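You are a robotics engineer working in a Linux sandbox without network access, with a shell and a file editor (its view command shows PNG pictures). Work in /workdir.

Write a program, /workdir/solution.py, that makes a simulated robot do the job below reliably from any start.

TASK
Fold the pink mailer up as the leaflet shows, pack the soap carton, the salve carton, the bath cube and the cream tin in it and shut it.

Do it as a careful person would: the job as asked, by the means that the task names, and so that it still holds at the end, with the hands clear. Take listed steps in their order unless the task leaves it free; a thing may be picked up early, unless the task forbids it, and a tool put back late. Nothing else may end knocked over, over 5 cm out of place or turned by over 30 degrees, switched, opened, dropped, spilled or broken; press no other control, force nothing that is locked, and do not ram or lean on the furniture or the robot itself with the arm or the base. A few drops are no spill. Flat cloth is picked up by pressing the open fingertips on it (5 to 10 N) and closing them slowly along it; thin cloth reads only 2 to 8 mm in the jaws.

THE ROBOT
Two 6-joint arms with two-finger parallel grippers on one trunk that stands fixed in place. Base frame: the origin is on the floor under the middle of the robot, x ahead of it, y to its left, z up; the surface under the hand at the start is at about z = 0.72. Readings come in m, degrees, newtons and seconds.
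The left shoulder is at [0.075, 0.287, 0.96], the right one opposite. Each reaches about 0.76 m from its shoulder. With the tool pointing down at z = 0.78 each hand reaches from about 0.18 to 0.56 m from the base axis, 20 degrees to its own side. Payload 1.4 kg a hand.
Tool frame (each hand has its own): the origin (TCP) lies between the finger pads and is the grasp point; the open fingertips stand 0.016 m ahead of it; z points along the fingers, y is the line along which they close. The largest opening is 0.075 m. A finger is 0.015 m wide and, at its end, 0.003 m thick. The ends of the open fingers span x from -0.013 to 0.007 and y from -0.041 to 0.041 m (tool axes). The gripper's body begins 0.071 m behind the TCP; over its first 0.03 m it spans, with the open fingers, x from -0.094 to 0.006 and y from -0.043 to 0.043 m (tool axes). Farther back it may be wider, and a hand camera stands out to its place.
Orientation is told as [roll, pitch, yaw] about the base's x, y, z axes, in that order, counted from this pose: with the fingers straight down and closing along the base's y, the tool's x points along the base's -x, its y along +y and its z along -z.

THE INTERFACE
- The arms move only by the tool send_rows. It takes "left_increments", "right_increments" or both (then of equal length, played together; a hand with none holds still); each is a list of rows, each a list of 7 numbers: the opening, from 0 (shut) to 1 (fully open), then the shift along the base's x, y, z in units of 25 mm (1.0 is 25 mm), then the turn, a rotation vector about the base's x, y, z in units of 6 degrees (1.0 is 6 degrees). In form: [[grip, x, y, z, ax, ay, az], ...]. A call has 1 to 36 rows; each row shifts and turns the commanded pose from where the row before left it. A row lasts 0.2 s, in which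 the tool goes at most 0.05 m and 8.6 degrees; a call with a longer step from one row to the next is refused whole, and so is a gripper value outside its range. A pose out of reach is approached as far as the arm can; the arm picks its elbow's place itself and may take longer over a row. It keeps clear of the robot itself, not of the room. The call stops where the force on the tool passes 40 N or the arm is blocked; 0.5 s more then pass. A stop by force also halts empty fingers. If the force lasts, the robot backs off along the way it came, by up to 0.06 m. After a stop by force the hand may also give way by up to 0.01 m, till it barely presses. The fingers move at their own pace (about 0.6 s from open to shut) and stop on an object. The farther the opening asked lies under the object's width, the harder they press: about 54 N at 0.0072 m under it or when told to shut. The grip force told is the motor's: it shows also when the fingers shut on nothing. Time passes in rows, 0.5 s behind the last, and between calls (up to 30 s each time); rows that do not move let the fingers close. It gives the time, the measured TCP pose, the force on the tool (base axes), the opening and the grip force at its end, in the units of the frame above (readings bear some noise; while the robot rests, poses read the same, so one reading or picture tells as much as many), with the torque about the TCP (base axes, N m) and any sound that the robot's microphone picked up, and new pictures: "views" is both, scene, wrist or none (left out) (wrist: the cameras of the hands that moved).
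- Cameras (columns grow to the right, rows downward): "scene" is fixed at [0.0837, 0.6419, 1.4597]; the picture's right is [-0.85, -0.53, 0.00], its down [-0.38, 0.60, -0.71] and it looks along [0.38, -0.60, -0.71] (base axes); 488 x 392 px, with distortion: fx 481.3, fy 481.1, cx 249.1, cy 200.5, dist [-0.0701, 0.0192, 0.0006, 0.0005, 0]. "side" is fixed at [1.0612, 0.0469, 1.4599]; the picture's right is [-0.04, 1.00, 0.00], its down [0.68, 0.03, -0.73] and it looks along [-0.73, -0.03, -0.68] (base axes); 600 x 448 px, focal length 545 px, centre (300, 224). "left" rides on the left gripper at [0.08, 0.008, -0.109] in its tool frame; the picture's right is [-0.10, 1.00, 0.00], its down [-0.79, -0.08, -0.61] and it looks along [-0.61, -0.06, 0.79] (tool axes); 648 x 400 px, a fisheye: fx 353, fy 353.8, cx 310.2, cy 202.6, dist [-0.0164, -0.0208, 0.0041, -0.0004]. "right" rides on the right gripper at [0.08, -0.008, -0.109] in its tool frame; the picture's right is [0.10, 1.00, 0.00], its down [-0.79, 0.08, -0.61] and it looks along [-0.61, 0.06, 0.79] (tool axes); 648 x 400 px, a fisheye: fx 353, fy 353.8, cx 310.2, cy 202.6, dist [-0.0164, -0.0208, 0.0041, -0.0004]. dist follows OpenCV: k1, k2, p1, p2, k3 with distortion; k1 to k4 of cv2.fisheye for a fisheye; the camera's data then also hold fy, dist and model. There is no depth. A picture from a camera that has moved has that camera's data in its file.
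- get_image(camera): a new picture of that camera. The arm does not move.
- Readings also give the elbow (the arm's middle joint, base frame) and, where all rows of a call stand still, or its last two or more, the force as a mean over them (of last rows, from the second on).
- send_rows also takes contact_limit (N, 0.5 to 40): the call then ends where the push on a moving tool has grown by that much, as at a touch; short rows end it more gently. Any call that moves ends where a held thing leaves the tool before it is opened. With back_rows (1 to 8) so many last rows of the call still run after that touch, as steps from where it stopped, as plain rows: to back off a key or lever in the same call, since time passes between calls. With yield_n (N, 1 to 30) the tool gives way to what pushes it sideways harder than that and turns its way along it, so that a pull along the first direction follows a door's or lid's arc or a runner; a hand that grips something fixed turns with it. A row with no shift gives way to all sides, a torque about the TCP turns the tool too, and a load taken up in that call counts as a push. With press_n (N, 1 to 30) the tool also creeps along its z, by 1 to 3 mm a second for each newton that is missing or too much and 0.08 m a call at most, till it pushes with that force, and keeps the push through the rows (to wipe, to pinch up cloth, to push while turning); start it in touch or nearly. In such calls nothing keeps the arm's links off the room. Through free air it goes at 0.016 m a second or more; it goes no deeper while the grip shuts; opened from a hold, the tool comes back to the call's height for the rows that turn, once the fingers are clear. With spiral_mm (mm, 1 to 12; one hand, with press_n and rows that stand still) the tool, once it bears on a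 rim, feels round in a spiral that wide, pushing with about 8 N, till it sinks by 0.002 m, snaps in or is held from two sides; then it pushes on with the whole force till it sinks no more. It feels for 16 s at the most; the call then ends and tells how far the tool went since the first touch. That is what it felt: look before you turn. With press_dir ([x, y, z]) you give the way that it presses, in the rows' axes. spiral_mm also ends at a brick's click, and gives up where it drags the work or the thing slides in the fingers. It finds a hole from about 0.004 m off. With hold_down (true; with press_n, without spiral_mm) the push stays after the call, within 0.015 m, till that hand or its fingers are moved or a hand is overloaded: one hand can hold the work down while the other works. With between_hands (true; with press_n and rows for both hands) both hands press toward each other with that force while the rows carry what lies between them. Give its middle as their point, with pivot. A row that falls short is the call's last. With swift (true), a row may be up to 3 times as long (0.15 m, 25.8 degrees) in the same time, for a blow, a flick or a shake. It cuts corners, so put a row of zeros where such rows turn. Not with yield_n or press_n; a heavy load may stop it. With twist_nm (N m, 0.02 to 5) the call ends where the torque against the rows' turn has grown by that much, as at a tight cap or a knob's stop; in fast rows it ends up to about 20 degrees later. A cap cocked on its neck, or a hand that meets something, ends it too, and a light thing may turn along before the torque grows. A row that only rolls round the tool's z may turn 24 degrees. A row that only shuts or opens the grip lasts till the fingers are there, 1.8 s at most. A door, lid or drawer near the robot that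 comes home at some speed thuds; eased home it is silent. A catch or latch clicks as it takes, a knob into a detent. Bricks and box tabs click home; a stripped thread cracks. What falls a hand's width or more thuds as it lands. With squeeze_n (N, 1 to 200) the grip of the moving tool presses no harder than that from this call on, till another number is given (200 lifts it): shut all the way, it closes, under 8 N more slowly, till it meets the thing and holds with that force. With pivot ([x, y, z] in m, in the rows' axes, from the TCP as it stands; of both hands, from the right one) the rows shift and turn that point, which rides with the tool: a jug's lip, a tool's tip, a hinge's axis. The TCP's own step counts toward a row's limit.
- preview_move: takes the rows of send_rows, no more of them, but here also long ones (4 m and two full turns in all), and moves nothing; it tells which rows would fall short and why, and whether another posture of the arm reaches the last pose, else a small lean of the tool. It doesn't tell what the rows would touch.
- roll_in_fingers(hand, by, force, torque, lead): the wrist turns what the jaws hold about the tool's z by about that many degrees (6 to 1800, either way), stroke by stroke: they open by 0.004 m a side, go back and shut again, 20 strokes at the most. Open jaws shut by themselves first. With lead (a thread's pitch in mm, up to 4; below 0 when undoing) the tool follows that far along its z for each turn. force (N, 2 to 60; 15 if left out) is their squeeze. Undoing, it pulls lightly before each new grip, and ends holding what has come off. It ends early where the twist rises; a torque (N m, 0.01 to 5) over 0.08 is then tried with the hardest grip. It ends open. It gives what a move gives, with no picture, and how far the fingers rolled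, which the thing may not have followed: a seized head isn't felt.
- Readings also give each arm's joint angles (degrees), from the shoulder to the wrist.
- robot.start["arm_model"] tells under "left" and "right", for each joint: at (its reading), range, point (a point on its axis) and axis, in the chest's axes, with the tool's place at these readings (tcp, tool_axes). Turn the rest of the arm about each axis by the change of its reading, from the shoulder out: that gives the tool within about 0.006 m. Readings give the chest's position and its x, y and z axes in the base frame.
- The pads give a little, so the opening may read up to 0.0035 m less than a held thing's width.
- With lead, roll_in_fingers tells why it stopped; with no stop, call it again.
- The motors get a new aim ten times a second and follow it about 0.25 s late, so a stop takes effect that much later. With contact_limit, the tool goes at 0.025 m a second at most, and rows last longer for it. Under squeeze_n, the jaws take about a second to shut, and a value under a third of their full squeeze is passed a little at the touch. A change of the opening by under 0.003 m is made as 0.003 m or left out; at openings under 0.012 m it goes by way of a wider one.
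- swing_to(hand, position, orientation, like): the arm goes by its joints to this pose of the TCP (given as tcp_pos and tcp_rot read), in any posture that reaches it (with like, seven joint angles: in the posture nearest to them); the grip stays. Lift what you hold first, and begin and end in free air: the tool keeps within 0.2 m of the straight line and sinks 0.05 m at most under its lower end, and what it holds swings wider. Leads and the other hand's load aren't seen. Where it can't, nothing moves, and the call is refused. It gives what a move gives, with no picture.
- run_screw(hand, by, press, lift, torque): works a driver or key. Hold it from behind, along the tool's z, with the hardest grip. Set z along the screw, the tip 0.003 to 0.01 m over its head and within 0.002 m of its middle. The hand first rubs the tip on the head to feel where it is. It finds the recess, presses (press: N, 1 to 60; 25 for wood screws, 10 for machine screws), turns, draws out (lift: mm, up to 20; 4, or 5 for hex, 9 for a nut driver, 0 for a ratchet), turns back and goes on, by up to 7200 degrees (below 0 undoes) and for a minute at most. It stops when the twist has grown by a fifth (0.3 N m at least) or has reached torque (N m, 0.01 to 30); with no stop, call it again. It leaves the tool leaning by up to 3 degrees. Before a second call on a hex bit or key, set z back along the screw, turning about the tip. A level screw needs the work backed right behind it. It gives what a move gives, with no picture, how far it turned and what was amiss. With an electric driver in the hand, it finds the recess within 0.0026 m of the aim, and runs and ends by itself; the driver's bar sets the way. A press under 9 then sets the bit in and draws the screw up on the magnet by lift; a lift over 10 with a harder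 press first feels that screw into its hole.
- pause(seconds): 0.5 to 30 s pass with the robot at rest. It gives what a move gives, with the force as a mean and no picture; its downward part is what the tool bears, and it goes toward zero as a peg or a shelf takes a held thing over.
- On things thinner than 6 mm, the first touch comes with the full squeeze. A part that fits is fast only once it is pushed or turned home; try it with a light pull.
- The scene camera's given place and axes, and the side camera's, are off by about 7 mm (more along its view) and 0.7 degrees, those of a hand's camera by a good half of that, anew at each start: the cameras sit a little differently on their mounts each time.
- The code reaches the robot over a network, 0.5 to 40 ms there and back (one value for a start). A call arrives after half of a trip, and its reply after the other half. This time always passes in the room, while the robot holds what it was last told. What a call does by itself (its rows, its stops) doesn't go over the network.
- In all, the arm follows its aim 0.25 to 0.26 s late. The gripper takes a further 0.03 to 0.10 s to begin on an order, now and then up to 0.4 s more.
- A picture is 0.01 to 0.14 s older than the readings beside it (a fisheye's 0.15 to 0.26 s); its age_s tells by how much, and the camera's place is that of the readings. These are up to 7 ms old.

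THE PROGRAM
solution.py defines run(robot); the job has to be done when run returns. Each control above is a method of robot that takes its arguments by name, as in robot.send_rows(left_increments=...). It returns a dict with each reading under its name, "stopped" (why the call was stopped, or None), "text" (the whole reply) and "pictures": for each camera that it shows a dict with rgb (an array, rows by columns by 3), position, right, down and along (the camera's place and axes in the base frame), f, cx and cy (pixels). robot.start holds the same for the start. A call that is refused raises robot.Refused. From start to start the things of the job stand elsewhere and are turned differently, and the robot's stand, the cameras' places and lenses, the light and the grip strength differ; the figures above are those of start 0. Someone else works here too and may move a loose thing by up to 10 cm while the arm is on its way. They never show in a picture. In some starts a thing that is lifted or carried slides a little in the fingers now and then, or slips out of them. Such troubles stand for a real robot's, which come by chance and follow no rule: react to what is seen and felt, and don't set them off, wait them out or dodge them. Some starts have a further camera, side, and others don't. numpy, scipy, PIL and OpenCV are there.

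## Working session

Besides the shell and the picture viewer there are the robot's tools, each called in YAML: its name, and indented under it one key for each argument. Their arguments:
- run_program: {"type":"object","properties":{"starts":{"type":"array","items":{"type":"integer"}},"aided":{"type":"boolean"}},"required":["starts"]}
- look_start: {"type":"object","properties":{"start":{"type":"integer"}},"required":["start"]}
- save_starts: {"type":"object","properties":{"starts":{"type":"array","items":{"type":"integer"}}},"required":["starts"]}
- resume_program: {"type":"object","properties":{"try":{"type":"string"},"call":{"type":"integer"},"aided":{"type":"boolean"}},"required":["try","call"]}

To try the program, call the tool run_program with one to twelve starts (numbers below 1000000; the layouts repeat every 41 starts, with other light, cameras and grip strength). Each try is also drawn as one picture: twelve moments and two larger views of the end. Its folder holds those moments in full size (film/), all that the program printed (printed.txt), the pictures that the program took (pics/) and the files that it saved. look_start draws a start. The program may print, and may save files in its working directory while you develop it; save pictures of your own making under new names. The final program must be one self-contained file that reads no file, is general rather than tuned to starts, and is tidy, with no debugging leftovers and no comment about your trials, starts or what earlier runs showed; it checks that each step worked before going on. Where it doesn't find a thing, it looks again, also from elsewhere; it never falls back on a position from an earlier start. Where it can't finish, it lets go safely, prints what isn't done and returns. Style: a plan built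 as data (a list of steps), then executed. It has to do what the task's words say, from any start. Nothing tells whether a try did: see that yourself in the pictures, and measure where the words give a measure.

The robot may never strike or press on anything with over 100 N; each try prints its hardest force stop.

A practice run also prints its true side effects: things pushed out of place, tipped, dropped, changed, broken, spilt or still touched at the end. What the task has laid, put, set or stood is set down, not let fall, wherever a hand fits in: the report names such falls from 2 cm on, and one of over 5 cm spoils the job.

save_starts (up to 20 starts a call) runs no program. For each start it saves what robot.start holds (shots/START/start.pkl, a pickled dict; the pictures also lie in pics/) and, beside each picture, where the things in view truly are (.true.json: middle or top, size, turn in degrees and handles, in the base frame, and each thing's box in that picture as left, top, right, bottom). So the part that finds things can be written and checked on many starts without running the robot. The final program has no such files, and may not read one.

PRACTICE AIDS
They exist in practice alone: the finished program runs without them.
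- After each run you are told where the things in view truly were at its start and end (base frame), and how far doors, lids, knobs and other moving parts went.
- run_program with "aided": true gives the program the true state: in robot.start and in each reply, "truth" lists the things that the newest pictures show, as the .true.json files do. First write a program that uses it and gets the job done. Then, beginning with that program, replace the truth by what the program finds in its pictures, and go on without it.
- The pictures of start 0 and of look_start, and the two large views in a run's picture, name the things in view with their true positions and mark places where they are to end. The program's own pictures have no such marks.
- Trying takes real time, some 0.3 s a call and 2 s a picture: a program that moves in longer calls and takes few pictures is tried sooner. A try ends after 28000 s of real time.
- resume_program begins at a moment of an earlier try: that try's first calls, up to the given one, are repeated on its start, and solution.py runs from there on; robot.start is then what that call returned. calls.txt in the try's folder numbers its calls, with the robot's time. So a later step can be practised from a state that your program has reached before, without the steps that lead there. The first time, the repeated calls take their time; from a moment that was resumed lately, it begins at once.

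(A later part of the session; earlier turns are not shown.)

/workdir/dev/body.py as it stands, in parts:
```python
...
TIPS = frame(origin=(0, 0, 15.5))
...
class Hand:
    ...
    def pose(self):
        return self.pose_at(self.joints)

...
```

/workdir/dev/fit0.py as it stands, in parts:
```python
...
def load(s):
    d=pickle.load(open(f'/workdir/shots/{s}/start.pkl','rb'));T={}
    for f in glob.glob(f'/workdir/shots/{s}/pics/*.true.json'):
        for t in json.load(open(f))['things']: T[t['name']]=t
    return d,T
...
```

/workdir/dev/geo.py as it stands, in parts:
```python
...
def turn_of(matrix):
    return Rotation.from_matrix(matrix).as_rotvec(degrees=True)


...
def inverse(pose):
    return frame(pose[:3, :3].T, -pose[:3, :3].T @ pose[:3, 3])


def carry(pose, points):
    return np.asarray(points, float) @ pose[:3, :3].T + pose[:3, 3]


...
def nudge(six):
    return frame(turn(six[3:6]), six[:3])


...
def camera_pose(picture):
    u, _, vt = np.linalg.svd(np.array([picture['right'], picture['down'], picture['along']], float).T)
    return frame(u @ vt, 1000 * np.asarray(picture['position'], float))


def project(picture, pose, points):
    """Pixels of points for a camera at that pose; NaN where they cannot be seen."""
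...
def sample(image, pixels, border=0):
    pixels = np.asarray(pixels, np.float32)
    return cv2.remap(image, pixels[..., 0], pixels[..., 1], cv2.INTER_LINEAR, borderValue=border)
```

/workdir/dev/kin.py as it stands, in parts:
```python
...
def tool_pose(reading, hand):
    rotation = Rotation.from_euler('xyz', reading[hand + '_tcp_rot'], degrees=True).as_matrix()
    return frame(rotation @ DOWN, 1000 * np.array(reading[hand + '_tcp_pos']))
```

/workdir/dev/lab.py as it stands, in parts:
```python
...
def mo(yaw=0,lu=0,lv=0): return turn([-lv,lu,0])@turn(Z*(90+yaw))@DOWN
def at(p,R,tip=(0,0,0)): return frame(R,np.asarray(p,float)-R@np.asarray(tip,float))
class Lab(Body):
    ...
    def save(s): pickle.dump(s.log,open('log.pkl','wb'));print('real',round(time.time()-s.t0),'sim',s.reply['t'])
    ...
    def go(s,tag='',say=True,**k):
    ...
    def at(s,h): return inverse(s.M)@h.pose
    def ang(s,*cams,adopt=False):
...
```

run_program:
  starts: [37]
  aided: true

```text
start 37: the program ran to its end; ended at 22 s after 19 calls; force stops 0; side effects: none; picture: runs/016_start37/film.png
truly, at the start (base frame, m): pink mailer middle [0.366, -0.018, 0.721], turned -85.0 degrees; soap carton middle [0.311, 0.261, 0.73], turned -88.0 degrees; pink mailer inside top [0.37, -0.017, 0.723], turned -85.0 degrees; salve carton middle [0.319, -0.34, 0.73], turned -75.0 degrees; bath cube middle [0.396, 0.298, 0.731], turned -88.0 degrees; cream tin middle [0.391, -0.326, 0.729], turned -92.0 degrees; pink mailer left outer wall middle [0.354, 0.109, 0.721], turned to -0.0 degrees (shut 90.0, open 0.0); pink mailer left wall top middle [0.351, 0.141, 0.721], turned to 0.0 degrees (shut 90.0, open 0.0); pink mailer left front ear middle [0.274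, 0.092, 0.721], turned to -0.0 degrees (shut 90.0, open 0.0); pink mailer right inner wall middle [0.384, -0.209, 0.721], turned to 0.0 degrees (shut 90.0, open 0.0); pink mailer right wall top middle [0.381, -0.177, 0.721], turned to 0.0 degrees (shut 90.0, open 0.0); pink mailer left inner wall middle [0.348, 0.173, 0.721], turned to 0.0 degrees (shut 90.0, open 0.0); pink mailer right front ear middle [0.296, -0.144, 0.721], turned to -0.0 degrees (shut 90.0, open 0.0); pink mailer right outer wall middle [0.378, -0.145, 0.721], turned to -0.0 degrees (shut 90.0, open 0.0); pink mailer left back ear middle [0.436, 0.108, 0.721], turned to 0.0 degrees (shut 90.0, open 0.0); pink mailer front wall middle [0.284, -0.026, 0.721], turned to 0.0 degrees (shut 90.0, open 0.0)
truly, at the end (base frame, m): pink mailer middle [0.366, -0.018, 0.721], turned -85.0 degrees; soap carton middle [0.311, 0.261, 0.73], turned -88.0 degrees; pink mailer inside top [0.37, -0.017, 0.723], turned -85.0 degrees; salve carton middle [0.319, -0.34, 0.73], turned -75.0 degrees; bath cube middle [0.396, 0.298, 0.731], turned -88.0 degrees; cream tin middle [0.391, -0.326, 0.729], turned -92.0 degrees; pink mailer back wall middle [0.449, -0.01, 0.721], turned to -0.0 degrees (shut 90.0, open 0.0); pink mailer front wall middle [0.284, -0.026, 0.721], turned to 0.0 degrees (shut 90.0, open 0.0); pink mailer right outer wall middle [0.378, -0.145, 0.721], turned to -0.0 degrees (shut 90.0, open 0.0); pink mailer left outer wall middle [0.354, 0.109, 0.721], turned to -0.0 degrees (shut 90.0, open 0.0); pink mailer right back ear middle [0.459, -0.128, 0.721], turned to 0.0 degrees (shut 90.0, open 0.0); pink mailer left back ear middle [0.436, 0.108, 0.721], turned to 0.0 degrees (shut 90.0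, open 0.0); pink mailer right front ear middle [0.296, -0.144, 0.721], turned to -0.0 degrees (shut 90.0, open 0.0); pink mailer left front ear middle [0.274, 0.092, 0.721], turned to -0.0 degrees (shut 90.0, open 0.0); pink mailer right wall top middle [0.381, -0.177, 0.721], turned to 0.0 degrees (shut 90.0, open 0.0); pink mailer left wall top middle [0.351, 0.141, 0.721], turned to 0.0 degrees (shut 90.0, open 0.0)
truly, parts that move: pink mailer left outer wall turns from 90 (shut) to 0 (open) degrees: -0 at the start, -0 to -0 on the way, -0 at the end; pink mailer left wall top turns from 90 (shut) to 0 (open) degrees: 0 at the start, 0 to 0 on the way, 0 at the end; pink mailer left front ear turns from 90 (shut) to 0 (open) degrees: -0 at the start, -0 to -0 on the way, -0 at the end; pink mailer right inner wall turns from 90 (shut) to 0 (open) degrees: 0 at the start, 0 to 0 on the way, 0 at the end; pink mailer right wall top turns from 90 (shut) to 0 (open) degrees: 0 at the start, 0 to 0 on the way, 0 at the end; pink mailer left inner wall turns from 90 (shut) to 0 (open) degrees: 0 at the start, 0 to 0 on the way, 0 at the end; pink mailer right front ear turns from 90 (shut) to 0 (open) degrees: -0 at the start, -0 to -0 on the way, -0 at the end; pink mailer right outer wall turns from 90 (shut) to 0 (open) degrees: -0 at the start, -0 to -0 on the way, -0 at the end
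 1.  1. -1. -1. -1.  1.] [-0.07, 0.11, -0.44, 0.2, 0.11, -0.02]
3  l [ -1.4 -11.9  26.4] off [-1.4 -1.9 -3.6] F [ 3.1  3.6 -2.2] w 75.0
       [ 1. -1.  1. -1. -1.  1.] [-0.02, -0.6, 0.15, -0.21, 0.13, 0.14]
4  l [ 0.3  9.7 31.5] off [ 0.3 -0.3  1.5] F [-4.1 -3.6  1.7] w 75.0
       [-1.  1. -1.  1. -1. -1.] [-0.03, 0.74, -1.02, 0.83, 0.09, 0.11]
5  l [ 9.3  8.8 29.2] off [-0.7 -1.2 -0.8] F [-3.7 -3.3  1. ] w 75.0
       [ 1.  1. -1.  1. -1.  1.] [0.01, 0.16, -0.53, 0.25, 0.11, -0.24]
6  l [-11.1   6.7  29.5] off [-1.1 -3.3 -3.5] F [ 1.4  0.5 -0.7] w 75.0
       [-1. -1.  1. -1. -1. -1.] [-0.19, -0.4, -0.18, -0.09, 0.03, -0.12]
7  l [ 0.2 -0.3 15.5] off [ 0.2 -0.3  0.5] F [-3.7 -2.1  0.9] w 75.0
       [ 1.  1.  1. -1. -1.  1.] [0.05, 0.07, -0.05, -0.01, 0.24, 0.1]
8  l [-0.9 -1.9 27.3] off [-0.9 -1.9 -2.7] F [ 0.3  1.1 -1.2] w 75.0
       [ 1. -1. -1.  1. -1.  1.] [-0.03, -0.52, 0.24, -0.34, 0.19, 0.03]
9  l [  1.1 -10.2  30.6] off [ 1.1 -0.2  0.6] F [ 2.2  2.5 -1.3] w 75.0
       [ 1. -1.  1. -1. -1.  1.] [-0.03, 0.08, 0.0, 0.1, 0.23, 0.12]
10  l [ 0.6  9.9 30.7] off [ 0.6 -0.1  0.7] F [-2.2 -2.6  2.1] w 75.0
       [-1.  1. -1.  1. -1. -1.] [0.03, 0.28, -0.37, 0.36, 0.24, 0.08]
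11  l [ 9.2  9.3 28.7] off [-0.8 -0.7 -1.3] F [-2.6 -2.8  0.7] w 75.0
       [ 1.  1. -1.  1. -1.  1.] [0.1, 0.16, -0.67, 0.51, 0.24, 0.05]
12  l [-10.8   8.6  30.3] off [-0.8 -1.4 -2.7] F [ 3.6  3.7 -0.9] w 75.0
       [-1. -1.  1. -1. -1. -1.] [0.03, -0.35, -0.06, 0.02, 0.17, -0.12]
13  l [-1.5 -2.2 13.8] off [-1.5 -2.2 -1.2] F [-3.2 -1.8  0.7] w 75.0
       [ 1.  1.  1. -1. -1.  1.] [0.01, -0.08, -0.24, -0.16, 0.19, -0.04]
14  l [-0.7 -1.4 27.7] off [-0.7 -1.4 -2.3] F [ 3.7  3.5 -1.5] w 75.0
       [ 1. -1. -1.  1. -1.  1.] [0.07, -0.59, 0.45, -0.48, 0.33, 0.03]
15  l [  0.2 -10.9  28.3] off [ 0.2 -0.9 -1.7] F [ 3.3  2.4 -0.8] w 75.0
       [ 1. -1.  1. -1. -1.  1.] [0.02, -0.13, -0.23, 0.34, 0.31, 0.07]
16  l [ 1.   9.1 29.4] off [ 1.  -0.9 -0.6] F [-3.4 -3.6  1.1] w 75.0
       [-1.  1. -1.  1. -1. -1.] [-0.09, -0.01, -0.13, 0.26, 0.24, 0.25]
17  l [11.3  9.1 29.8] off [ 1.3 -0.9 -0.2] F [-3.3 -2.7  1.1] w 75.0
       [ 1.  1. -1.  1. -1.  1.] [-0.08, -0.07, 0.06, 0.03, 0.24, -0.24]
18  l [-9.3  8.2 31.5] off [ 0.7 -1.8 -1.5] F [ 3.4  2.  -0.6] w 75.0
       [-1. -1.  1. -1. -1. -1.] [-0.13, -0.21, -0.01, 0.04, 0.24, 0.02]
19  l [ 1.5  1.4 16.7] off [1.5 1.4 1.7] F [-1.8  0.3  0.5] w 75.0
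       [ 1.  1.  1. -1. -1.  1.] [0.14, 0.15, 0.14, 0.09, 0.3, -0.22]
real 20 sim 22.3
```

```bash
cd /workdir; cat > solution.py <<'E'
import sys; sys.path.insert(0,'/workdir/dev')
from lab import *
def run(robot):
    B=Lab(robot);L,R=B.left,B.right
    O=mo(90,0,-14);w=30;tip=(0,w/2,0)
    HO=mo(-90,-30)
    B.go(right=[(at([100,-116,150],O,tip),w)],left=[(at([-65,20,100],HO),40)])
    B.go('hold',left=[at([-65,20,20],HO),at([-65,20,3],HO),(None,None,[0,0,-18])],speed=15)
    def fin(): print('    finger',carry(B.at(R),tip))
    B.go('near',right=[at([65,-116,30],O,tip),at([65,-116,12],O,tip)]);fin()
    B.go('down',right=[at([65,-116,0],O,tip),(None,None,[0,0,-4])],speed=5);fin()
    B.go('push',right=[(at([65,-112,0],O,tip),None,[0,5,-4])],speed=5);fin()
    B.go('ease',right=[(None,None,[0,5,f]) for f in np.linspace(-4,0,8)]);fin()
    def P(a,r=58,u=65): return [u,-54-r*math.cos(np.radians(a)),r*math.sin(np.radians(a))]
    def F(a,n): return [0,n*math.cos(np.radians(a*.5)),-n*math.sin(np.radians(a*.5))]
    B.go('lift',right=[(at(P(a),O,tip),None,F(a,5)) for a in range(2,15,2)]);fin();B.ang()
    B.go('lift',right=[(at(P(a),O,tip),None,F(a,5)) for a in range(20,46,5)]);fin();B.ang()
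    B.save()
E
```

```text
(no output)
```

run_program:
  starts: [37]
  aided: true

```text
start 37: the program ran to its end; ended at 18 s after 10 calls; force stops 0; side effects: parcel is still touched; picture: runs/017_start37/film.png
truly, at the start (base frame, m): pink mailer middle [0.366, -0.018, 0.721], turned -85.0 degrees; soap carton middle [0.311, 0.261, 0.73], turned -88.0 degrees; pink mailer inside top [0.37, -0.017, 0.723], turned -85.0 degrees; salve carton middle [0.319, -0.34, 0.73], turned -75.0 degrees; bath cube middle [0.396, 0.298, 0.731], turned -88.0 degrees; cream tin middle [0.391, -0.326, 0.729], turned -92.0 degrees; pink mailer left outer wall middle [0.354, 0.109, 0.721], turned to -0.0 degrees (shut 90.0, open 0.0); pink mailer left wall top middle [0.351, 0.141, 0.721], turned to 0.0 degrees (shut 90.0, open 0.0); pink mailer left front ear middle [0.274, 0.092, 0.721], turned to -0.0 degrees (shut 90.0, open 0.0); pink mailer right inner wall middle [0.384, -0.209, 0.721], turned to 0.0 degrees (shut 90.0, open 0.0); pink mailer right wall top middle [0.381, -0.177, 0.721], turned to 0.0 degrees (shut 90.0, open 0.0); pink mailer left inner wall middle [0.348, 0.173, 0.721], turned to 0.0 degrees (shut 90.0, open 0.0); pink mailer right front ear middle [0.296, -0.144, 0.721], turned to -0.0 degrees (shut 90.0, open 0.0); pink mailer right outer wall middle [0.378, -0.145, 0.721], turned to -0.0 degrees (shut 90.0, open 0.0); pink mailer left back ear middle [0.436, 0.108, 0.721], turned to 0.0 degrees (shut 90.0, open 0.0); pink mailer front wall middle [0.284, -0.026, 0.721], turned to 0.0 degrees (shut 90.0, open 0.0)
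truly, at the end (base frame, m): pink mailer middle [0.367, -0.018, 0.721], turned -84.0 degrees; soap carton middle [0.311, 0.261, 0.73], turned -88.0 degrees; pink mailer inside top [0.371, -0.018, 0.723], turned -84.0 degrees; salve carton middle [0.319, -0.34, 0.73], turned -75.0 degrees; bath cube middle [0.396, 0.298, 0.731], turned -88.0 degrees; cream tin middle [0.391, -0.326, 0.729], turned -92.0 degrees; pink mailer left outer wall middle [0.354, 0.109, 0.722], turned to 0.0 degrees (shut 90.0, open 0.0); pink mailer left back ear middle [0.436, 0.108, 0.722], turned to 0.0 degrees (shut 90.0, open 0.0); pink mailer front wall middle [0.285, -0.027, 0.722], turned to 0.9 degrees (shut 90.0, open 0.0); pink mailer left wall top middle [0.351, 0.141, 0.722], turned to -0.0 degrees (shut 90.0, open 0.0); pink mailer right front ear middle [0.298, -0.144, 0.722], turned to 0.0 degrees (shut 90.0, open 0.0); pink mailer back wall middle [0.45, -0.01, 0.722], turned to 0.0 degrees (shut 90.0, open 0.0); pink mailer left front ear middle [0.274, 0.092, 0.722], turned to 0.0 degrees (shut 90.0, open 0.0); pink mailer right outer wall middle [0.38, -0.145, 0.722], turned to 0.0 degrees (shut 90.0, open 0.0); pink mailer left inner wall middle [0.348, 0.173, 0.722], turned to -0.0 degrees (shut 90.0, open 0.0); pink mailer right wall top middle [0.383, -0.177, 0.722], turned to -0.0 degrees (shut 90.0, open 0.0)
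truly, parts that move: pink mailer left outer wall turns from 90 (shut) to 0 (open) degrees: -0 at the start, -0 to -0 on the way, 0 at the end; pink mailer left wall top turns from 90 (shut) to 0 (open) degrees: 0 at the start, 0 to 0 on the way, -0 at the end; pink mailer left front ear turns from 90 (shut) to 0 (open) degrees: -0 at the start, -0 to -0 on the way, 0 at the end; pink mailer right inner wall turns from 90 (shut) to 0 (open) degrees: 0 at the start, 0 to 0 on the way, 0 at the end; pink mailer right wall top turns from 90 (shut) to 0 (open) degrees: 0 at the start, 0 to 0 on the way, -0 at the end; pink mailer left inner wall turns from 90 (shut) to 0 (open) degrees: 0 at the start, 0 to 0 on the way, -0 at the end; pink mailer right front ear turns from 90 (shut) to 0 (open) degrees: -0 at the start, -0 to -0 on the way, 0 at the end; pink mailer right outer wall turns from 90 (shut) to 0 (open) degrees: -0 at the start, -0 to -0 on the way, 0 at the end
1  l [-65.1  19.1  98.1] off [-0.1 -0.9 -1.9] F [-1.3 -2.8 -0.7] w 40.0 r [  98.9 -101.2  155. ] off [-1.1  0.2  1.3] F [-0.1  1.7  0.6] w 29.0
2 hold l [-69.3  13.4   1.3] off [-4.3 -6.6 -1.7] F [-0.4 -0.7 24.2] w 39.9
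3 near r [  65.3 -102.4   15.3] off [ 0.3 -0.9 -0.4] F [0.2 1.3 2.6] w 29.0
    finger [  65.3 -116.9   11.7]
4 down r [  66.  -103.6    4.8] off [ 1.  -2.1  1.2] F [ 1.8 -2.9  9.5] w 28.9
    finger [  66.  -118.2    1.3]
5 push r [ 64.6 -96.3   5. ] off [-0.4  1.1  1.4] F [ 0.9 -5.4  8.5] w 29.3
    finger [  64.7 -110.9    1.3]
6 ease r [ 64.3 -95.8   5.3] off [-0.7  1.7  1.7] F [ 1.5 -6.8  3.6] w 29.4
    finger [  64.4 -110.3    1.7]
7 lift r [ 50.8 -67.2  29.2] off [-14.2  28.5  11.5] F [-1.4  0.9 -1.9] w 29.0
    finger [ 50.6 -81.3  24.1]
    8 at [0.1 1. ] 1 z0.721 t0 {}
9 lift r [ 54.6 -54.6  52.7] off [-10.4  25.9   8.1] F [-0.6 -0.9 -0.9] w 29.0
    finger [ 54.4 -68.7  47.7]
    10 at [0.1 1. ] 1 z0.721 t0 {}
real 34 sim 18.4
```

```bash
cd /workdir; cat > solution.py <<'E'
import sys; sys.path.insert(0,'/workdir/dev')
from lab import *
def run(robot):
    B=Lab(robot);L,R=B.left,B.right
    O=mo(90,0,-14);w=30;tip=(0,w/2,0)
    HO=mo(-90,-30)
    B.go(right=[(at([100,-116,150],O,tip),w)],left=[(at([-65,20,100],HO),40)])
    B.go('hold',left=[at([-65,20,20],HO),at([-65,20,3],HO),(None,None,[0,0,-18])],speed=15)
    def trial(name,O,w,tip,N,speed=10,u=55):
        f=lambda:carry(B.at(R),tip)
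        B.go(right=[(at([u,-118,25],R.goal[:3,:3]*0+B.M[:3,:3].T@R.goal[:3,:3],tip),None,[0,0,0]),(at([u,-116,15],O,tip),w),at([u,-115,6],O,tip),(at([u,-115,0],O,tip),None,[0,0,-2])],say=False,speed=12);a=f()
        B.go(right=[(at([u,-112,0],O,tip),None,[0,N,-2]),(None,None,[0,N,-1]),(None,None,[0,N,0])],say=False);b=f();F=B.M[:3,:3].T@R.felt;lean=turn_of(B.at(R)[:3,:3]@O.T)
        B.go(right=[at([u,-111,12],O,tip)],say=False,speed=speed);c=f()
        print(name,N,speed,a[1:],b[1:],c[1:],F[1:],lean)
    for lean in (14,7,2,20):
        for N in (2,4):
            trial(f'pad{lean}',mo(90,0,-lean),30,(0,15,0),N)
    for lean in (12,20,28):
        for N in (2,4):
            trial(f'back{lean}',mo(90,0,-lean),0,(0,-3,0),N)
    B.ang()
    B.save()
E
```

```text
(no output)
```

run_program:
  starts: [37]
  aided: true

```text
start 37: the program crashed; ended at 57 s after 39 calls; force stops 0; side effects: parcel is still touched; picture: runs/018_start37/film.png
truly, at the start (base frame, m): pink mailer middle [0.366, -0.018, 0.721], turned -85.0 degrees; soap carton middle [0.311, 0.261, 0.73], turned -88.0 degrees; pink mailer inside top [0.37, -0.017, 0.723], turned -85.0 degrees; salve carton middle [0.319, -0.34, 0.73], turned -75.0 degrees; bath cube middle [0.396, 0.298, 0.731], turned -88.0 degrees; cream tin middle [0.391, -0.326, 0.729], turned -92.0 degrees; pink mailer left outer wall middle [0.354, 0.109, 0.721], turned to -0.0 degrees (shut 90.0, open 0.0); pink mailer left wall top middle [0.351, 0.141, 0.721], turned to 0.0 degrees (shut 90.0, open 0.0); pink mailer left front ear middle [0.274, 0.092, 0.721], turned to -0.0 degrees (shut 90.0, open 0.0); pink mailer right inner wall middle [0.384, -0.209, 0.721], turned to 0.0 degrees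 (shut 90.0, open 0.0); pink mailer right wall top middle [0.381, -0.177, 0.721], turned to 0.0 degrees (shut 90.0, open 0.0); pink mailer left inner wall middle [0.348, 0.173, 0.721], turned to 0.0 degrees (shut 90.0, open 0.0); pink mailer right front ear middle [0.296, -0.144, 0.721], turned to -0.0 degrees (shut 90.0, open 0.0); pink mailer right outer wall middle [0.378, -0.145, 0.721], turned to -0.0 degrees (shut 90.0, open 0.0); pink mailer left back ear middle [0.436, 0.108, 0.721], turned to 0.0 degrees (shut 90.0, open 0.0); pink mailer front wall middle [0.284, -0.026, 0.721], turned to 0.0 degrees (shut 90.0, open 0.0)
truly, at the end (base frame, m): pink mailer middle [0.37, -0.018, 0.721], turned -83.0 degrees; soap carton middle [0.311, 0.261, 0.73], turned -88.0 degrees; pink mailer inside top [0.374, -0.018, 0.723], turned -83.0 degrees; salve carton middle [0.319, -0.34, 0.73], turned -75.0 degrees; bath cube middle [0.396, 0.298, 0.731], turned -88.0 degrees; cream tin middle [0.391, -0.326, 0.729], turned -92.0 degrees; pink mailer left outer wall middle [0.354, 0.108, 0.722], turned to 0.0 degrees (shut 90.0, open 0.0); pink mailer front wall middle [0.288, -0.028, 0.722], turned to 0.8 degrees (shut 90.0, open 0.0); pink mailer left back ear middle [0.437, 0.11, 0.722], turned to 0.0 degrees (shut 90.0, open 0.0); pink mailer right front ear middle [0.304, -0.146, 0.722], turned to 0.0 degrees (shut 90.0, open 0.0); pink mailer left wall top middle [0.35, 0.14, 0.722], turned to -0.0 degrees (shut 90.0, open 0.0); pink mailer back wall middle [0.453, -0.008, 0.722], turned to 0.0 degrees (shut 90.0, open 0.0); pink mailer left front ear middle [0.275, 0.089, 0.722], turned to 0.0 degrees (shut 90.0, open 0.0); pink mailer left inner wall middle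 [0.347, 0.172, 0.722], turned to -0.0 degrees (shut 90.0, open 0.0); pink mailer left lid wing middle [0.521, 0.11, 0.722], turned to 0.0 degrees (shut 90.0, open 0.0); pink mailer right outer wall middle [0.386, -0.145, 0.722], turned to 0.0 degrees (shut 90.0, open 0.0)
truly, parts that move: pink mailer left outer wall turns from 90 (shut) to 0 (open) degrees: -0 at the start, -0 to -0 on the way, 0 at the end; pink mailer left wall top turns from 90 (shut) to 0 (open) degrees: 0 at the start, 0 to 0 on the way, -0 at the end; pink mailer left front ear turns from 90 (shut) to 0 (open) degrees: -0 at the start, -0 to -0 on the way, 0 at the end; pink mailer right inner wall turns from 90 (shut) to 0 (open) degrees: 0 at the start, 0 to 0 on the way, 0 at the end; pink mailer right wall top turns from 90 (shut) to 0 (open) degrees: 0 at the start, 0 to 0 on the way, -0 at the end; pink mailer left inner wall turns from 90 (shut) to 0 (open) degrees: 0 at the start, 0 to 0 on the way, -0 at the end; pink mailer right front ear turns from 90 (shut) to 0 (open) degrees: -0 at the start, -0 to -0 on the way, 0 at the end; pink mailer right outer wall turns from 90 (shut) to 0 (open) degrees: -0 at the start, -0 to -0 on the way, 0 at the end
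1  l [-65.1  19.1  98.1] off [-0.1 -0.9 -1.9] F [-1.3 -2.8 -0.7] w 40.0 r [  98.9 -101.2  155. ] off [-1.1  0.2  1.3] F [-0.1  1.7  0.6] w 29.0
2 hold l [-69.3  13.4   1.3] off [-4.3 -6.6 -1.7] F [-0.4 -0.7 24.2] w 39.9
pad14 2 10 [-117.6    1.4] [-116.7    1.4] [-101.6   14.3] [-6.5  5.8] [-1.2 -0.6  0.4]
pad14 4 10 [-115.6    1.6] [-109.7    2.2] [-91.1  18.8] [-5.3  3.1] [ 0.4  0.3 -0. ]
pad7 2 10 [-116.4    1. ] [-110.     1.4] [-101.7   13.4] [-3.1  2.3] [ 0.1  0.2 -0.1]
pad7 4 10 [-114.3    1.4] [-109.3    1.2] [-108.5    9. ] [-6.3  3.4] [ 0.4 -0.1  0.3]
pad2 2 10 [-115.7    2.2] [-113.7    2.5] [-98.9  13.6] [-3.6  5.2] [-0.4 -0.4  0.1]
pad2 4 10 [-114.8    2.3] [-107.8    2.3] [-88.9  14.7] [-5.   3.8] [ 0.6 -0.   0.1]
pad20 2 10 [-114.8    1.9] [-108.4    2.3] [-101.    15.2] [-2.8  2.5] [0.3 0.  0.2]
pad20 4 10 [-116.3    1.8] [-107.3    2.2] [-93.9  19.3] [-5.1  5.2] [ 0.6 -0.2  0.2]
back12 2 10 [-117.2    1.7] [-106.6    2.5] [-99.5  15.5] [-2.1  2. ] [1.2 0.6 0.1]
back12 4 10 [-117.1    2.1] [-105.2    3.3] [-88.7  19.6] [-3.9  1.7] [ 1.3  0.2 -0. ]
back20 2 10 [-114.7    2.9] [-114.     2.9] [-101.7   15.5] [-5.5  4.6] [-0.3 -0.2 -0. ]
back20 4 10 [-116.1    2.5] [-104.5    3.4] [-90.5  21.4] [-3.9  2.6] [ 1.3  0.2 -0.2]
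TROUBLE a move was stopped: None
real 117 sim 57.0
Traceback (most recent call last):
  File "solution.py", line 20, in run
    trial(f'back{lean}',mo(90,0,-lean),0,(0,-3,0),N)
    ~~~~~^^^^^^^^^^^^^^^^^^^^^^^^^^^^^^^^^^^^^^^^^^^
  File "solution.py", line 11, in trial
    B.go(right=[(at([u,-118,25],R.goal[:3,:3]*0+B.M[:3,:3].T@R.goal[:3,:3],tip),None,[0,0,0]),(at([u,-116,15],O,tip),w),at([u,-115,6],O,tip),(at([u,-115,0],O,tip),None,[0,0,-2])],say=False,speed=12);a=f()
    ~~~~^^^^^^^^^^^^^^^^^^^^^^^^^^^^^^^^^^^^^^^^^^^^^^^^^^^^^^^^^^^^^^^^^^^^^^^^^^^^^^^^^^^^^^^^^^^^^^^^^^^^^^^^^^^^^^^^^^^^^^^^^^^^^^^^^^^^^^^^^^^^^^^^^^^^^^^^^^^^^^^^^^^^^^^^^^^^^^^^^^^^^^^^^^^^^^
  File "/workdir/dev/lab.py", line 35, in go
    try: r=s.move(paths,**k)
           ~~~~~~^^^^^^^^^^^
  File "/workdir/dev/body.py", line 131, in move
    raise Trouble(f'a move was stopped: {reply["stopped"]}')
body.Trouble: a move was stopped: None
```

```bash
cd /workdir; python3 - <<'E'
import sys; sys.path.insert(0,'dev')
from fit0 import *
from kin import *
ims=[]
for s,h in ((0,'left'),(3,'right'),(5,'left')):
    d,T=load(s);p=d['pictures'][h];C=inverse(tool_pose(d,h))@camera_pose(p)
    row=[]
    for y in (-37.5,37.5):
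        q=project(p,C,np.array([[0,y,15.5]]))[0].astype(int)
        im=p['rgb'][q[1]-25:q[1]+55,q[0]-40:q[0]+40]
        im=(255*(im/255.)**.6).astype(np.uint8)
        row.append(cv2.resize(im,None,fx=5,fy=5,interpolation=cv2.INTER_CUBIC))
    ims.append(np.vstack(row))
cv2.imwrite('/tmp/a.png',np.hstack(ims)[...,::-1])
E
grep -o '"[^"]*reach[^"]*"' runs/018_start37/calls.txt | head; tail -3 runs/018_start37/calls.txt | cut -c1-600
```

```text
37 54.7 s send_rows
38 55.7 s send_rows
39 57.0 s send_rows
```

View /tmp/a.png

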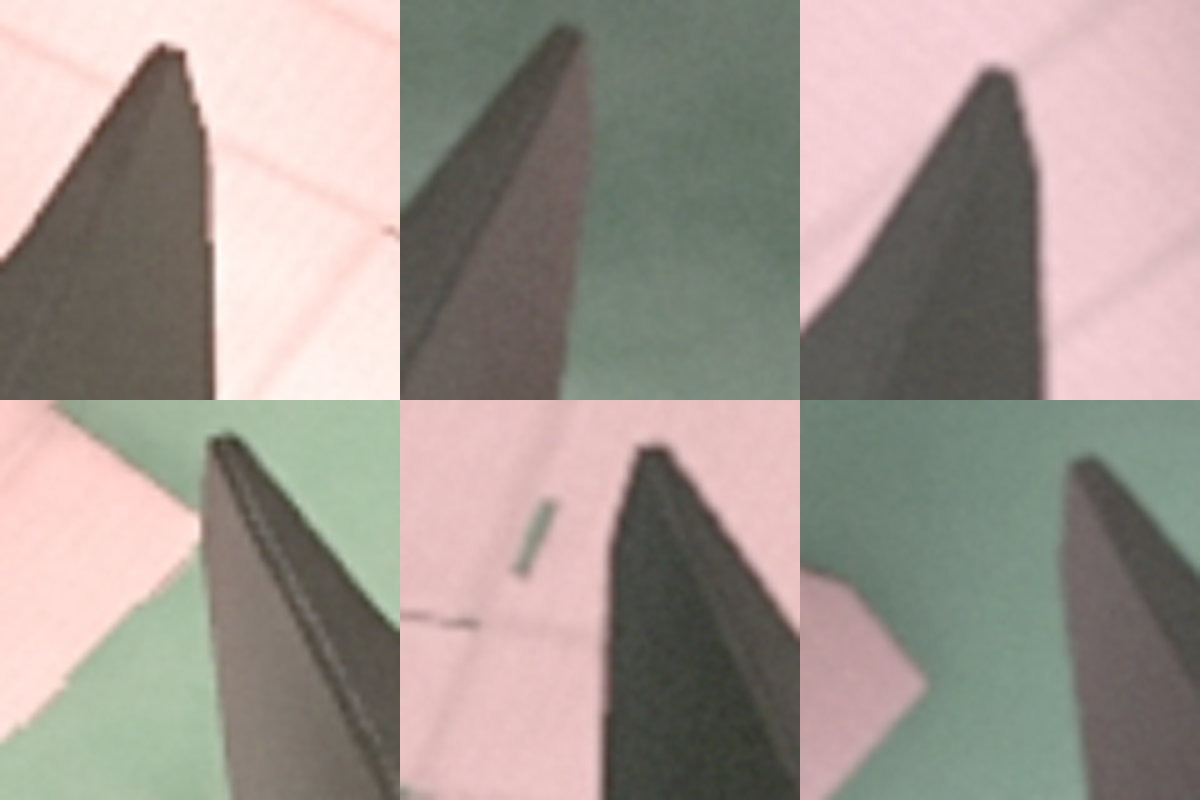

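```bash
cd /workdir; cat > solution.py <<'E'
import sys; sys.path.insert(0,'/workdir/dev')
from lab import *
def run(robot):
    B=Lab(robot);L,R=B.left,B.right
    O=mo(90,0,-7);w=50;tip=(0,w/2,0)
    HO=mo(-90,-30)
    B.go(right=[(at([100,-116,150],O,tip),w)],left=[(at([-65,20,100],HO),75)])
    B.go('hold',left=[at([-65,5,20],HO),at([-65,5,3],HO),(None,None,[0,0,-22])],speed=15)
    def trial(name,O,w,tip,N,speed=10,u=55,down=4):
        f=lambda:carry(B.at(R),tip)[1:].round(1).tolist()
        B.go(right=[(None,None,[0,0,0]),(at([u,-118,15],O,tip),w),at([u,-114,6],O,tip),(at([u,-114,0],O,tip),None,[0,0,-down])],say=False,speed=12);print(name,N,f(),end=' ')
        B.go(right=[(at([u,-111,0],O,tip),None,[0,N+3,-down]),(None,None,[0,N+3,-2])],say=False);print(f(),end=' ')
        B.go(right=[(None,None,[0,N,-2])],say=False);print(f(),end=' | ')
        for z in (2,4,6,8,10,12,14):
            B.go(right=[(at([u,-111,z],O,tip),None,[0,N,0])],say=False);print(f(),end=' ')
            if f()[0]>-104: break
        else: B.ang()
        print()
    for lean in (7,12,4):
        for N in (4,7):
            trial(f'pad{lean}',mo(90,0,-lean),60,(0,30,0),N)
    B.ang()
    B.save()
E
```

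```text
(no output)
```

run_program:
  starts: [37]
  aided: true

```text
start 37: the program crashed; ended at 12 s after 3 calls; force stops 1, the hardest at 46 N; side effects: parcel is still touched; picture: runs/019_start37/film.png
truly, at the start (base frame, m): pink mailer middle [0.366, -0.018, 0.721], turned -85.0 degrees; soap carton middle [0.311, 0.261, 0.73], turned -88.0 degrees; pink mailer inside top [0.37, -0.017, 0.723], turned -85.0 degrees; salve carton middle [0.319, -0.34, 0.73], turned -75.0 degrees; bath cube middle [0.396, 0.298, 0.731], turned -88.0 degrees; cream tin middle [0.391, -0.326, 0.729], turned -92.0 degrees; pink mailer left outer wall middle [0.354, 0.109, 0.721], turned to -0.0 degrees (shut 90.0, open 0.0); pink mailer left wall top middle [0.351, 0.141, 0.721], turned to 0.0 degrees (shut 90.0, open 0.0); pink mailer left front ear middle [0.274, 0.092, 0.721], turned to -0.0 degrees (shut 90.0, open 0.0); pink mailer right inner wall middle [0.384, -0.209, 0.721], turned to 0.0 degrees (shut 90.0, open 0.0); pink mailer right wall top middle [0.381, -0.177, 0.721], turned to 0.0 degrees (shut 90.0, open 0.0); pink mailer left inner wall middle [0.348, 0.173, 0.721], turned to 0.0 degrees (shut 90.0, open 0.0); pink mailer right front ear middle [0.296, -0.144, 0.721], turned to -0.0 degrees (shut 90.0, open 0.0); pink mailer right outer wall middle [0.378, -0.145, 0.721], turned to -0.0 degrees (shut 90.0, open 0.0); pink mailer left back ear middle [0.436, 0.108, 0.721], turned to 0.0 degrees (shut 90.0, open 0.0); pink mailer front wall middle [0.284, -0.026, 0.721], turned to 0.0 degrees (shut 90.0, open 0.0)
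truly, at the end (base frame, m): pink mailer middle [0.367, -0.019, 0.721], turned -85.0 degrees; soap carton middle [0.311, 0.261, 0.73], turned -88.0 degrees; pink mailer inside top [0.371, -0.019, 0.723], turned -85.0 degrees; salve carton middle [0.319, -0.34, 0.73], turned -75.0 degrees; bath cube middle [0.396, 0.298, 0.731], turned -88.0 degrees; cream tin middle [0.391, -0.326, 0.729], turned -92.0 degrees; pink mailer left outer wall middle [0.355, 0.108, 0.722], turned to 0.0 degrees (shut 90.0, open 0.0); pink mailer right front ear middle [0.297, -0.145, 0.722], turned to 0.0 degrees (shut 90.0, open 0.0); pink mailer left wall top middle [0.352, 0.14, 0.722], turned to -0.0 degrees (shut 90.0, open 0.0); pink mailer left back ear middle [0.437, 0.107, 0.722], turned to 0.0 degrees (shut 90.0, open 0.0); pink mailer front wall middle [0.284, -0.027, 0.722], turned to 0.0 degrees (shut 90.0, open 0.0); pink mailer left front ear middle [0.274, 0.091, 0.722], turned to 0.0 degrees (shut 90.0, open 0.0); pink mailer back wall middle [0.45, -0.011, 0.722], turned to 0.0 degrees (shut 90.0, open 0.0); pink mailer left inner wall middle [0.349, 0.172, 0.722], turned to -0.0 degrees (shut 90.0, open 0.0); pink mailer right outer wall middle [0.379, -0.146, 0.722], turned to 0.0 degrees (shut 90.0, open 0.0); pink mailer right wall top middle [0.382, -0.178, 0.722], turned to 0.0 degrees (shut 90.0, open 0.0)
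truly, parts that move: pink mailer left outer wall turns from 90 (shut) to 0 (open) degrees: -0 at the start, -0 to -0 on the way, 0 at the end; pink mailer left wall top turns from 90 (shut) to 0 (open) degrees: 0 at the start, 0 to 0 on the way, -0 at the end; pink mailer left front ear turns from 90 (shut) to 0 (open) degrees: -0 at the start, -0 to -0 on the way, 0 at the end; pink mailer right inner wall turns from 90 (shut) to 0 (open) degrees: 0 at the start, 0 to 0 on the way, 0 at the end; pink mailer right wall top turns from 90 (shut) to 0 (open) degrees: 0 at the start, 0 to 0 on the way, 0 at the end; pink mailer left inner wall turns from 90 (shut) to 0 (open) degrees: 0 at the start, 0 to 0 on the way, -0 at the end; pink mailer right front ear turns from 90 (shut) to 0 (open) degrees: -0 at the start, -0 to -0 on the way, 0 at the end; pink mailer right outer wall turns from 90 (shut) to 0 (open) degrees: -0 at the start, -0 to -0 on the way, 0 at the end
1  l [-65.6  18.4  98.4] off [-0.6 -1.6 -1.6] F [-2.1 -4.2 -0.5] w 75.0 r [ 99.7 -90.3 153.4] off [-0.3  0.9  0.3] F [-1.   2.8  0.7] w 51.0
2 hold l [-71.8  -0.4   0.2] off [-6.8 -5.4 -2.8] F [ 0.7  0.8 25.1] w 75.0
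TROUBLE a move was stopped: stopped in row 15 (right hand): the force on the tool passed its limit at 46 N (the readings are from after the stop) (hand on the other arm); the commanded pose is now the measured one
real 19 sim 11.5
Traceback (most recent call last):
  File "solution.py", line 21, in run
    trial(f'pad{lean}',mo(90,0,-lean),60,(0,30,0),N)
    ~~~~~^^^^^^^^^^^^^^^^^^^^^^^^^^^^^^^^^^^^^^^^^^^
  File "solution.py", line 11, in trial
    B.go(right=[(None,None,[0,0,0]),(at([u,-118,15],O,tip),w),at([u,-114,6],O,tip),(at([u,-114,0],O,tip),None,[0,0,-down])],say=False,speed=12);print(name,N,f(),end=' ')
    ~~~~^^^^^^^^^^^^^^^^^^^^^^^^^^^^^^^^^^^^^^^^^^^^^^^^^^^^^^^^^^^^^^^^^^^^^^^^^^^^^^^^^^^^^^^^^^^^^^^^^^^^^^^^^^^^^^^^^^^^^^^^^^^^^^^^^^^^^^^
  File "/workdir/dev/lab.py", line 35, in go
    try: r=s.move(paths,**k)
           ~~~~~~^^^^^^^^^^^
  File "/workdir/dev/body.py", line 131, in move
    raise Trouble(f'a move was stopped: {reply["stopped"]}')
body.Trouble: a move was stopped: stopped in row 15 (right hand): the force on the tool passed its limit at 46 N (the readings are from after the stop) (hand on the other arm); the commanded pose is now the measured one
```

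```bash
cd /workdir; cat > solution.py <<'E'
import sys; sys.path.insert(0,'/workdir/dev')
from lab import *
def run(robot):
    B=Lab(robot);L,R=B.left,B.right
    B.go(right=[at([200,0,200],mo(0))],left=[at([-200,0,200],mo(0))])
    # the left camera looks toward +u; the right hand shows itself
    B.go(left=[at([-130,20,190],mo(-90,-50))])
    for y,w in ((0,75),(90,75),(45,0),(-60,0)):
        B.go(right=[(at([130,0,60],mo(y)),w)],wait=3,views='both')
    B.save()
E
```

```text
(no output)
```

run_program:
  starts: [37]
  aided: true

```text
start 37: the program ran to its end; ended at 22 s after 6 calls; force stops 0; side effects: none; picture: runs/020_start37/film.png
truly, at the start (base frame, m): pink mailer middle [0.366, -0.018, 0.721], turned -85.0 degrees; soap carton middle [0.311, 0.261, 0.73], turned -88.0 degrees; pink mailer inside top [0.37, -0.017, 0.723], turned -85.0 degrees; salve carton middle [0.319, -0.34, 0.73], turned -75.0 degrees; bath cube middle [0.396, 0.298, 0.731], turned -88.0 degrees; cream tin middle [0.391, -0.326, 0.729], turned -92.0 degrees; pink mailer left outer wall middle [0.354, 0.109, 0.721], turned to -0.0 degrees (shut 90.0, open 0.0); pink mailer left wall top middle [0.351, 0.141, 0.721], turned to 0.0 degrees (shut 90.0, open 0.0); pink mailer left front ear middle [0.274, 0.092, 0.721], turned to -0.0 degrees (shut 90.0, open 0.0); pink mailer right inner wall middle [0.384, -0.209, 0.721], turned to 0.0 degrees (shut 90.0, open 0.0); pink mailer right wall top middle [0.381, -0.177, 0.721], turned to 0.0 degrees (shut 90.0, open 0.0); pink mailer left inner wall middle [0.348, 0.173, 0.721], turned to 0.0 degrees (shut 90.0, open 0.0); pink mailer right front ear middle [0.296, -0.144, 0.721], turned to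 -0.0 degrees (shut 90.0, open 0.0); pink mailer right outer wall middle [0.378, -0.145, 0.721], turned to -0.0 degrees (shut 90.0, open 0.0); pink mailer left back ear middle [0.436, 0.108, 0.721], turned to 0.0 degrees (shut 90.0, open 0.0); pink mailer front wall middle [0.284, -0.026, 0.721], turned to 0.0 degrees (shut 90.0, open 0.0)
truly, at the end (base frame, m): pink mailer middle [0.366, -0.018, 0.721], turned -85.0 degrees; soap carton middle [0.311, 0.261, 0.73], turned -88.0 degrees; pink mailer inside top [0.37, -0.017, 0.723], turned -85.0 degrees; salve carton middle [0.319, -0.34, 0.73], turned -75.0 degrees; bath cube middle [0.396, 0.298, 0.731], turned -88.0 degrees; cream tin middle [0.391, -0.326, 0.729], turned -92.0 degrees; pink mailer right outer wall middle [0.378, -0.145, 0.721], turned to -0.0 degrees (shut 90.0, open 0.0); pink mailer right wall top middle [0.381, -0.177, 0.721], turned to 0.0 degrees (shut 90.0, open 0.0); pink mailer right inner wall middle [0.384, -0.209, 0.721], turned to 0.0 degrees (shut 90.0, open 0.0); pink mailer right back ear middle [0.459, -0.128, 0.721], turned to 0.0 degrees (shut 90.0, open 0.0); pink mailer right front ear middle [0.296, -0.144, 0.721], turned to -0.0 degrees (shut 90.0, open 0.0); pink mailer back wall middle [0.449, -0.01, 0.721], turned to -0.0 degrees (shut 90.0, open 0.0); pink mailer front wall middle [0.284, -0.026, 0.721], turned to 0.0 degrees (shut 90.0, open 0.0); pink mailer right lid wing middle [0.541, -0.11, 0.721], turned to 0.0 degrees (shut 90.0, open 0.0); pink mailer left outer wall middle [0.354, 0.109, 0.721], turned to -0.0 degrees (shut 90.0, open 0.0); pink mailer left wall top middle [0.351, 0.141, 0.721], turned to 0.0 degrees (shut 90.0, open 0.0)
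truly, parts that move: pink mailer left outer wall turns from 90 (shut) to 0 (open) degrees: -0 at the start, -0 to -0 on the way, -0 at the end; pink mailer left wall top turns from 90 (shut) to 0 (open) degrees: 0 at the start, 0 to 0 on the way, 0 at the end; pink mailer left front ear turns from 90 (shut) to 0 (open) degrees: -0 at the start, -0 to -0 on the way, -0 at the end; pink mailer right inner wall turns from 90 (shut) to 0 (open) degrees: 0 at the start, 0 to 0 on the way, 0 at the end; pink mailer right wall top turns from 90 (shut) to 0 (open) degrees: 0 at the start, 0 to 0 on the way, 0 at the end; pink mailer left inner wall turns from 90 (shut) to 0 (open) degrees: 0 at the start, 0 to 0 on the way, 0 at the end; pink mailer right front ear turns from 90 (shut) to 0 (open) degrees: -0 at the start, -0 to -0 on the way, -0 at the end; pink mailer right outer wall turns from 90 (shut) to 0 (open) degrees: -0 at the start, -0 to -0 on the way, -0 at the end
1  l [-199.8    0.7  200.5] off [0.2 0.7 0.5] F [0.6 0.2 0.3] w 75.0 r [199.2  -1.6 197.3] off [-0.8 -1.6 -2.7] F [ 0.6 -4.3 -1. ] w 75.0
2  l [-130.1   19.5  187.6] off [-0.1 -0.5 -2.4] F [ 1.2 -3.3 -0.1] w 75.0
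3  r [130.   -1.8  58.8] off [-0.  -1.8 -1.2] F [-0.2  1.6  1.4] w 75.0
4  r [130.   -0.3  59.5] off [-0.  -0.3 -0.5] F [-0.7  2.9 -0.4] w 75.0
5  r [130.3  -3.4  57.8] off [ 0.3 -3.4 -2.2] F [ 0.3 -1.9  0.2] w 0.0
6  r [129.7   0.7  60.3] off [-0.3  0.7  0.3] F [-0.4  2.5 -0.5] w 0.0
real 27 sim 21.9
```

```bash
cd /workdir; cat > /tmp/f.py <<'E'
import sys; sys.path.insert(0,'/workdir/dev')
from lab import *
L=pickle.load(open('runs/020_start37/log.pkl','rb'))
ims=[]
for r in L[3:7]:
    l,h=r['hands'].values();p=r['pictures'].get('left')
    if p is None: print(r['pictures'].keys());continue
    mount=inverse(tool_pose(r,'left'))@camera_pose(p)
    C=l.pose@inverse(TIPS)@mount@nudge(l.errors[6:12])
    # view on a plane through the right hand, facing the camera
    T=h.pose;ax=T[:3,0] if abs(T[:3,0]@r['M'][:3,1])>.6 else T[:3,1];o=T[:3,3] if abs(T[:3,0]@r['M'][:3,1])>.6 else carry(T,[-44,0,0])
    A,D=np.meshgrid(np.arange(-140,140,.5),np.arange(300,-10,-.5))
    P=o+A[...,None]*ax-D[...,None]*T[:3,2]
    im=sample(p['rgb'],project(p,C,P));im=(255*(im/255.)**.6).astype(np.uint8)
    for a in range(-140,141,20): cv2.line(im,((a+140)*2,0),((a+140)*2,620),(255,255,0) if a==0 else (0,200,255),1);cv2.putText(im,str(a),((a+140)*2,612),0,.35,(255,0,0))
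    for d in range(0,300,20): cv2.line(im,(0,(300-d)*2),(560,(300-d)*2),(0,200,255),1);cv2.putText(im,str(d),(0,(300-d)*2),0,.35,(255,0,0))
    ims.append(im)
cv2.imwrite('/tmp/a.png',np.hstack(ims[:3])[...,::-1])
E
python3 /tmp/f.py; ls runs/020_start37/pics | head -30
```

```text
dict_keys(['scene', 'right'])
dict_keys(['scene', 'right'])
dict_keys(['scene', 'right'])
dict_keys(['scene', 'right'])
000_left.json
000_left.png
000_right.json
000_right.png
000_scene.json
000_scene.png
000_side.json
000_side.png
004_right.json
004_right.png
004_scene.json
004_scene.png
005_right.json
005_right.png
005_scene.json
005_scene.png
006_right.json
006_right.png
006_scene.json
006_scene.png
007_right.json
007_right.png
007_scene.json
007_scene.pngTraceback (most recent call last):
  File "/tmp/f.py", line 18, in <module>
    cv2.imwrite('/tmp/a.png',np.hstack(ims[:3])[...,::-1])
                             ~~~~~~~~~^^^^^^^^^
    return _nx.concatenate(arrs, 1, dtype=dtype, casting=casting)
           ~~~~~~~~~~~~~~~^^^^^^^^^^^^^^^^^^^^^^^^^^^^^^^^^^^^^^^
ValueError: need at least one array to concatenate
```

```bash
cd /workdir; sed -i "s/,wait=3,views='both')/,wait=1);B.look('left')/" solution.py; sed -i "s/020_start37/021_start37/; s/for r in L\[3:7\]/for r in L[4::2]/; s/mount=inverse(tool_pose(r,'left'))@camera_pose(p)/mount=inverse(l.arm.chain(l.joints)[0])@camera_pose(p)/" /tmp/f.py
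```

```text
(no output)
```

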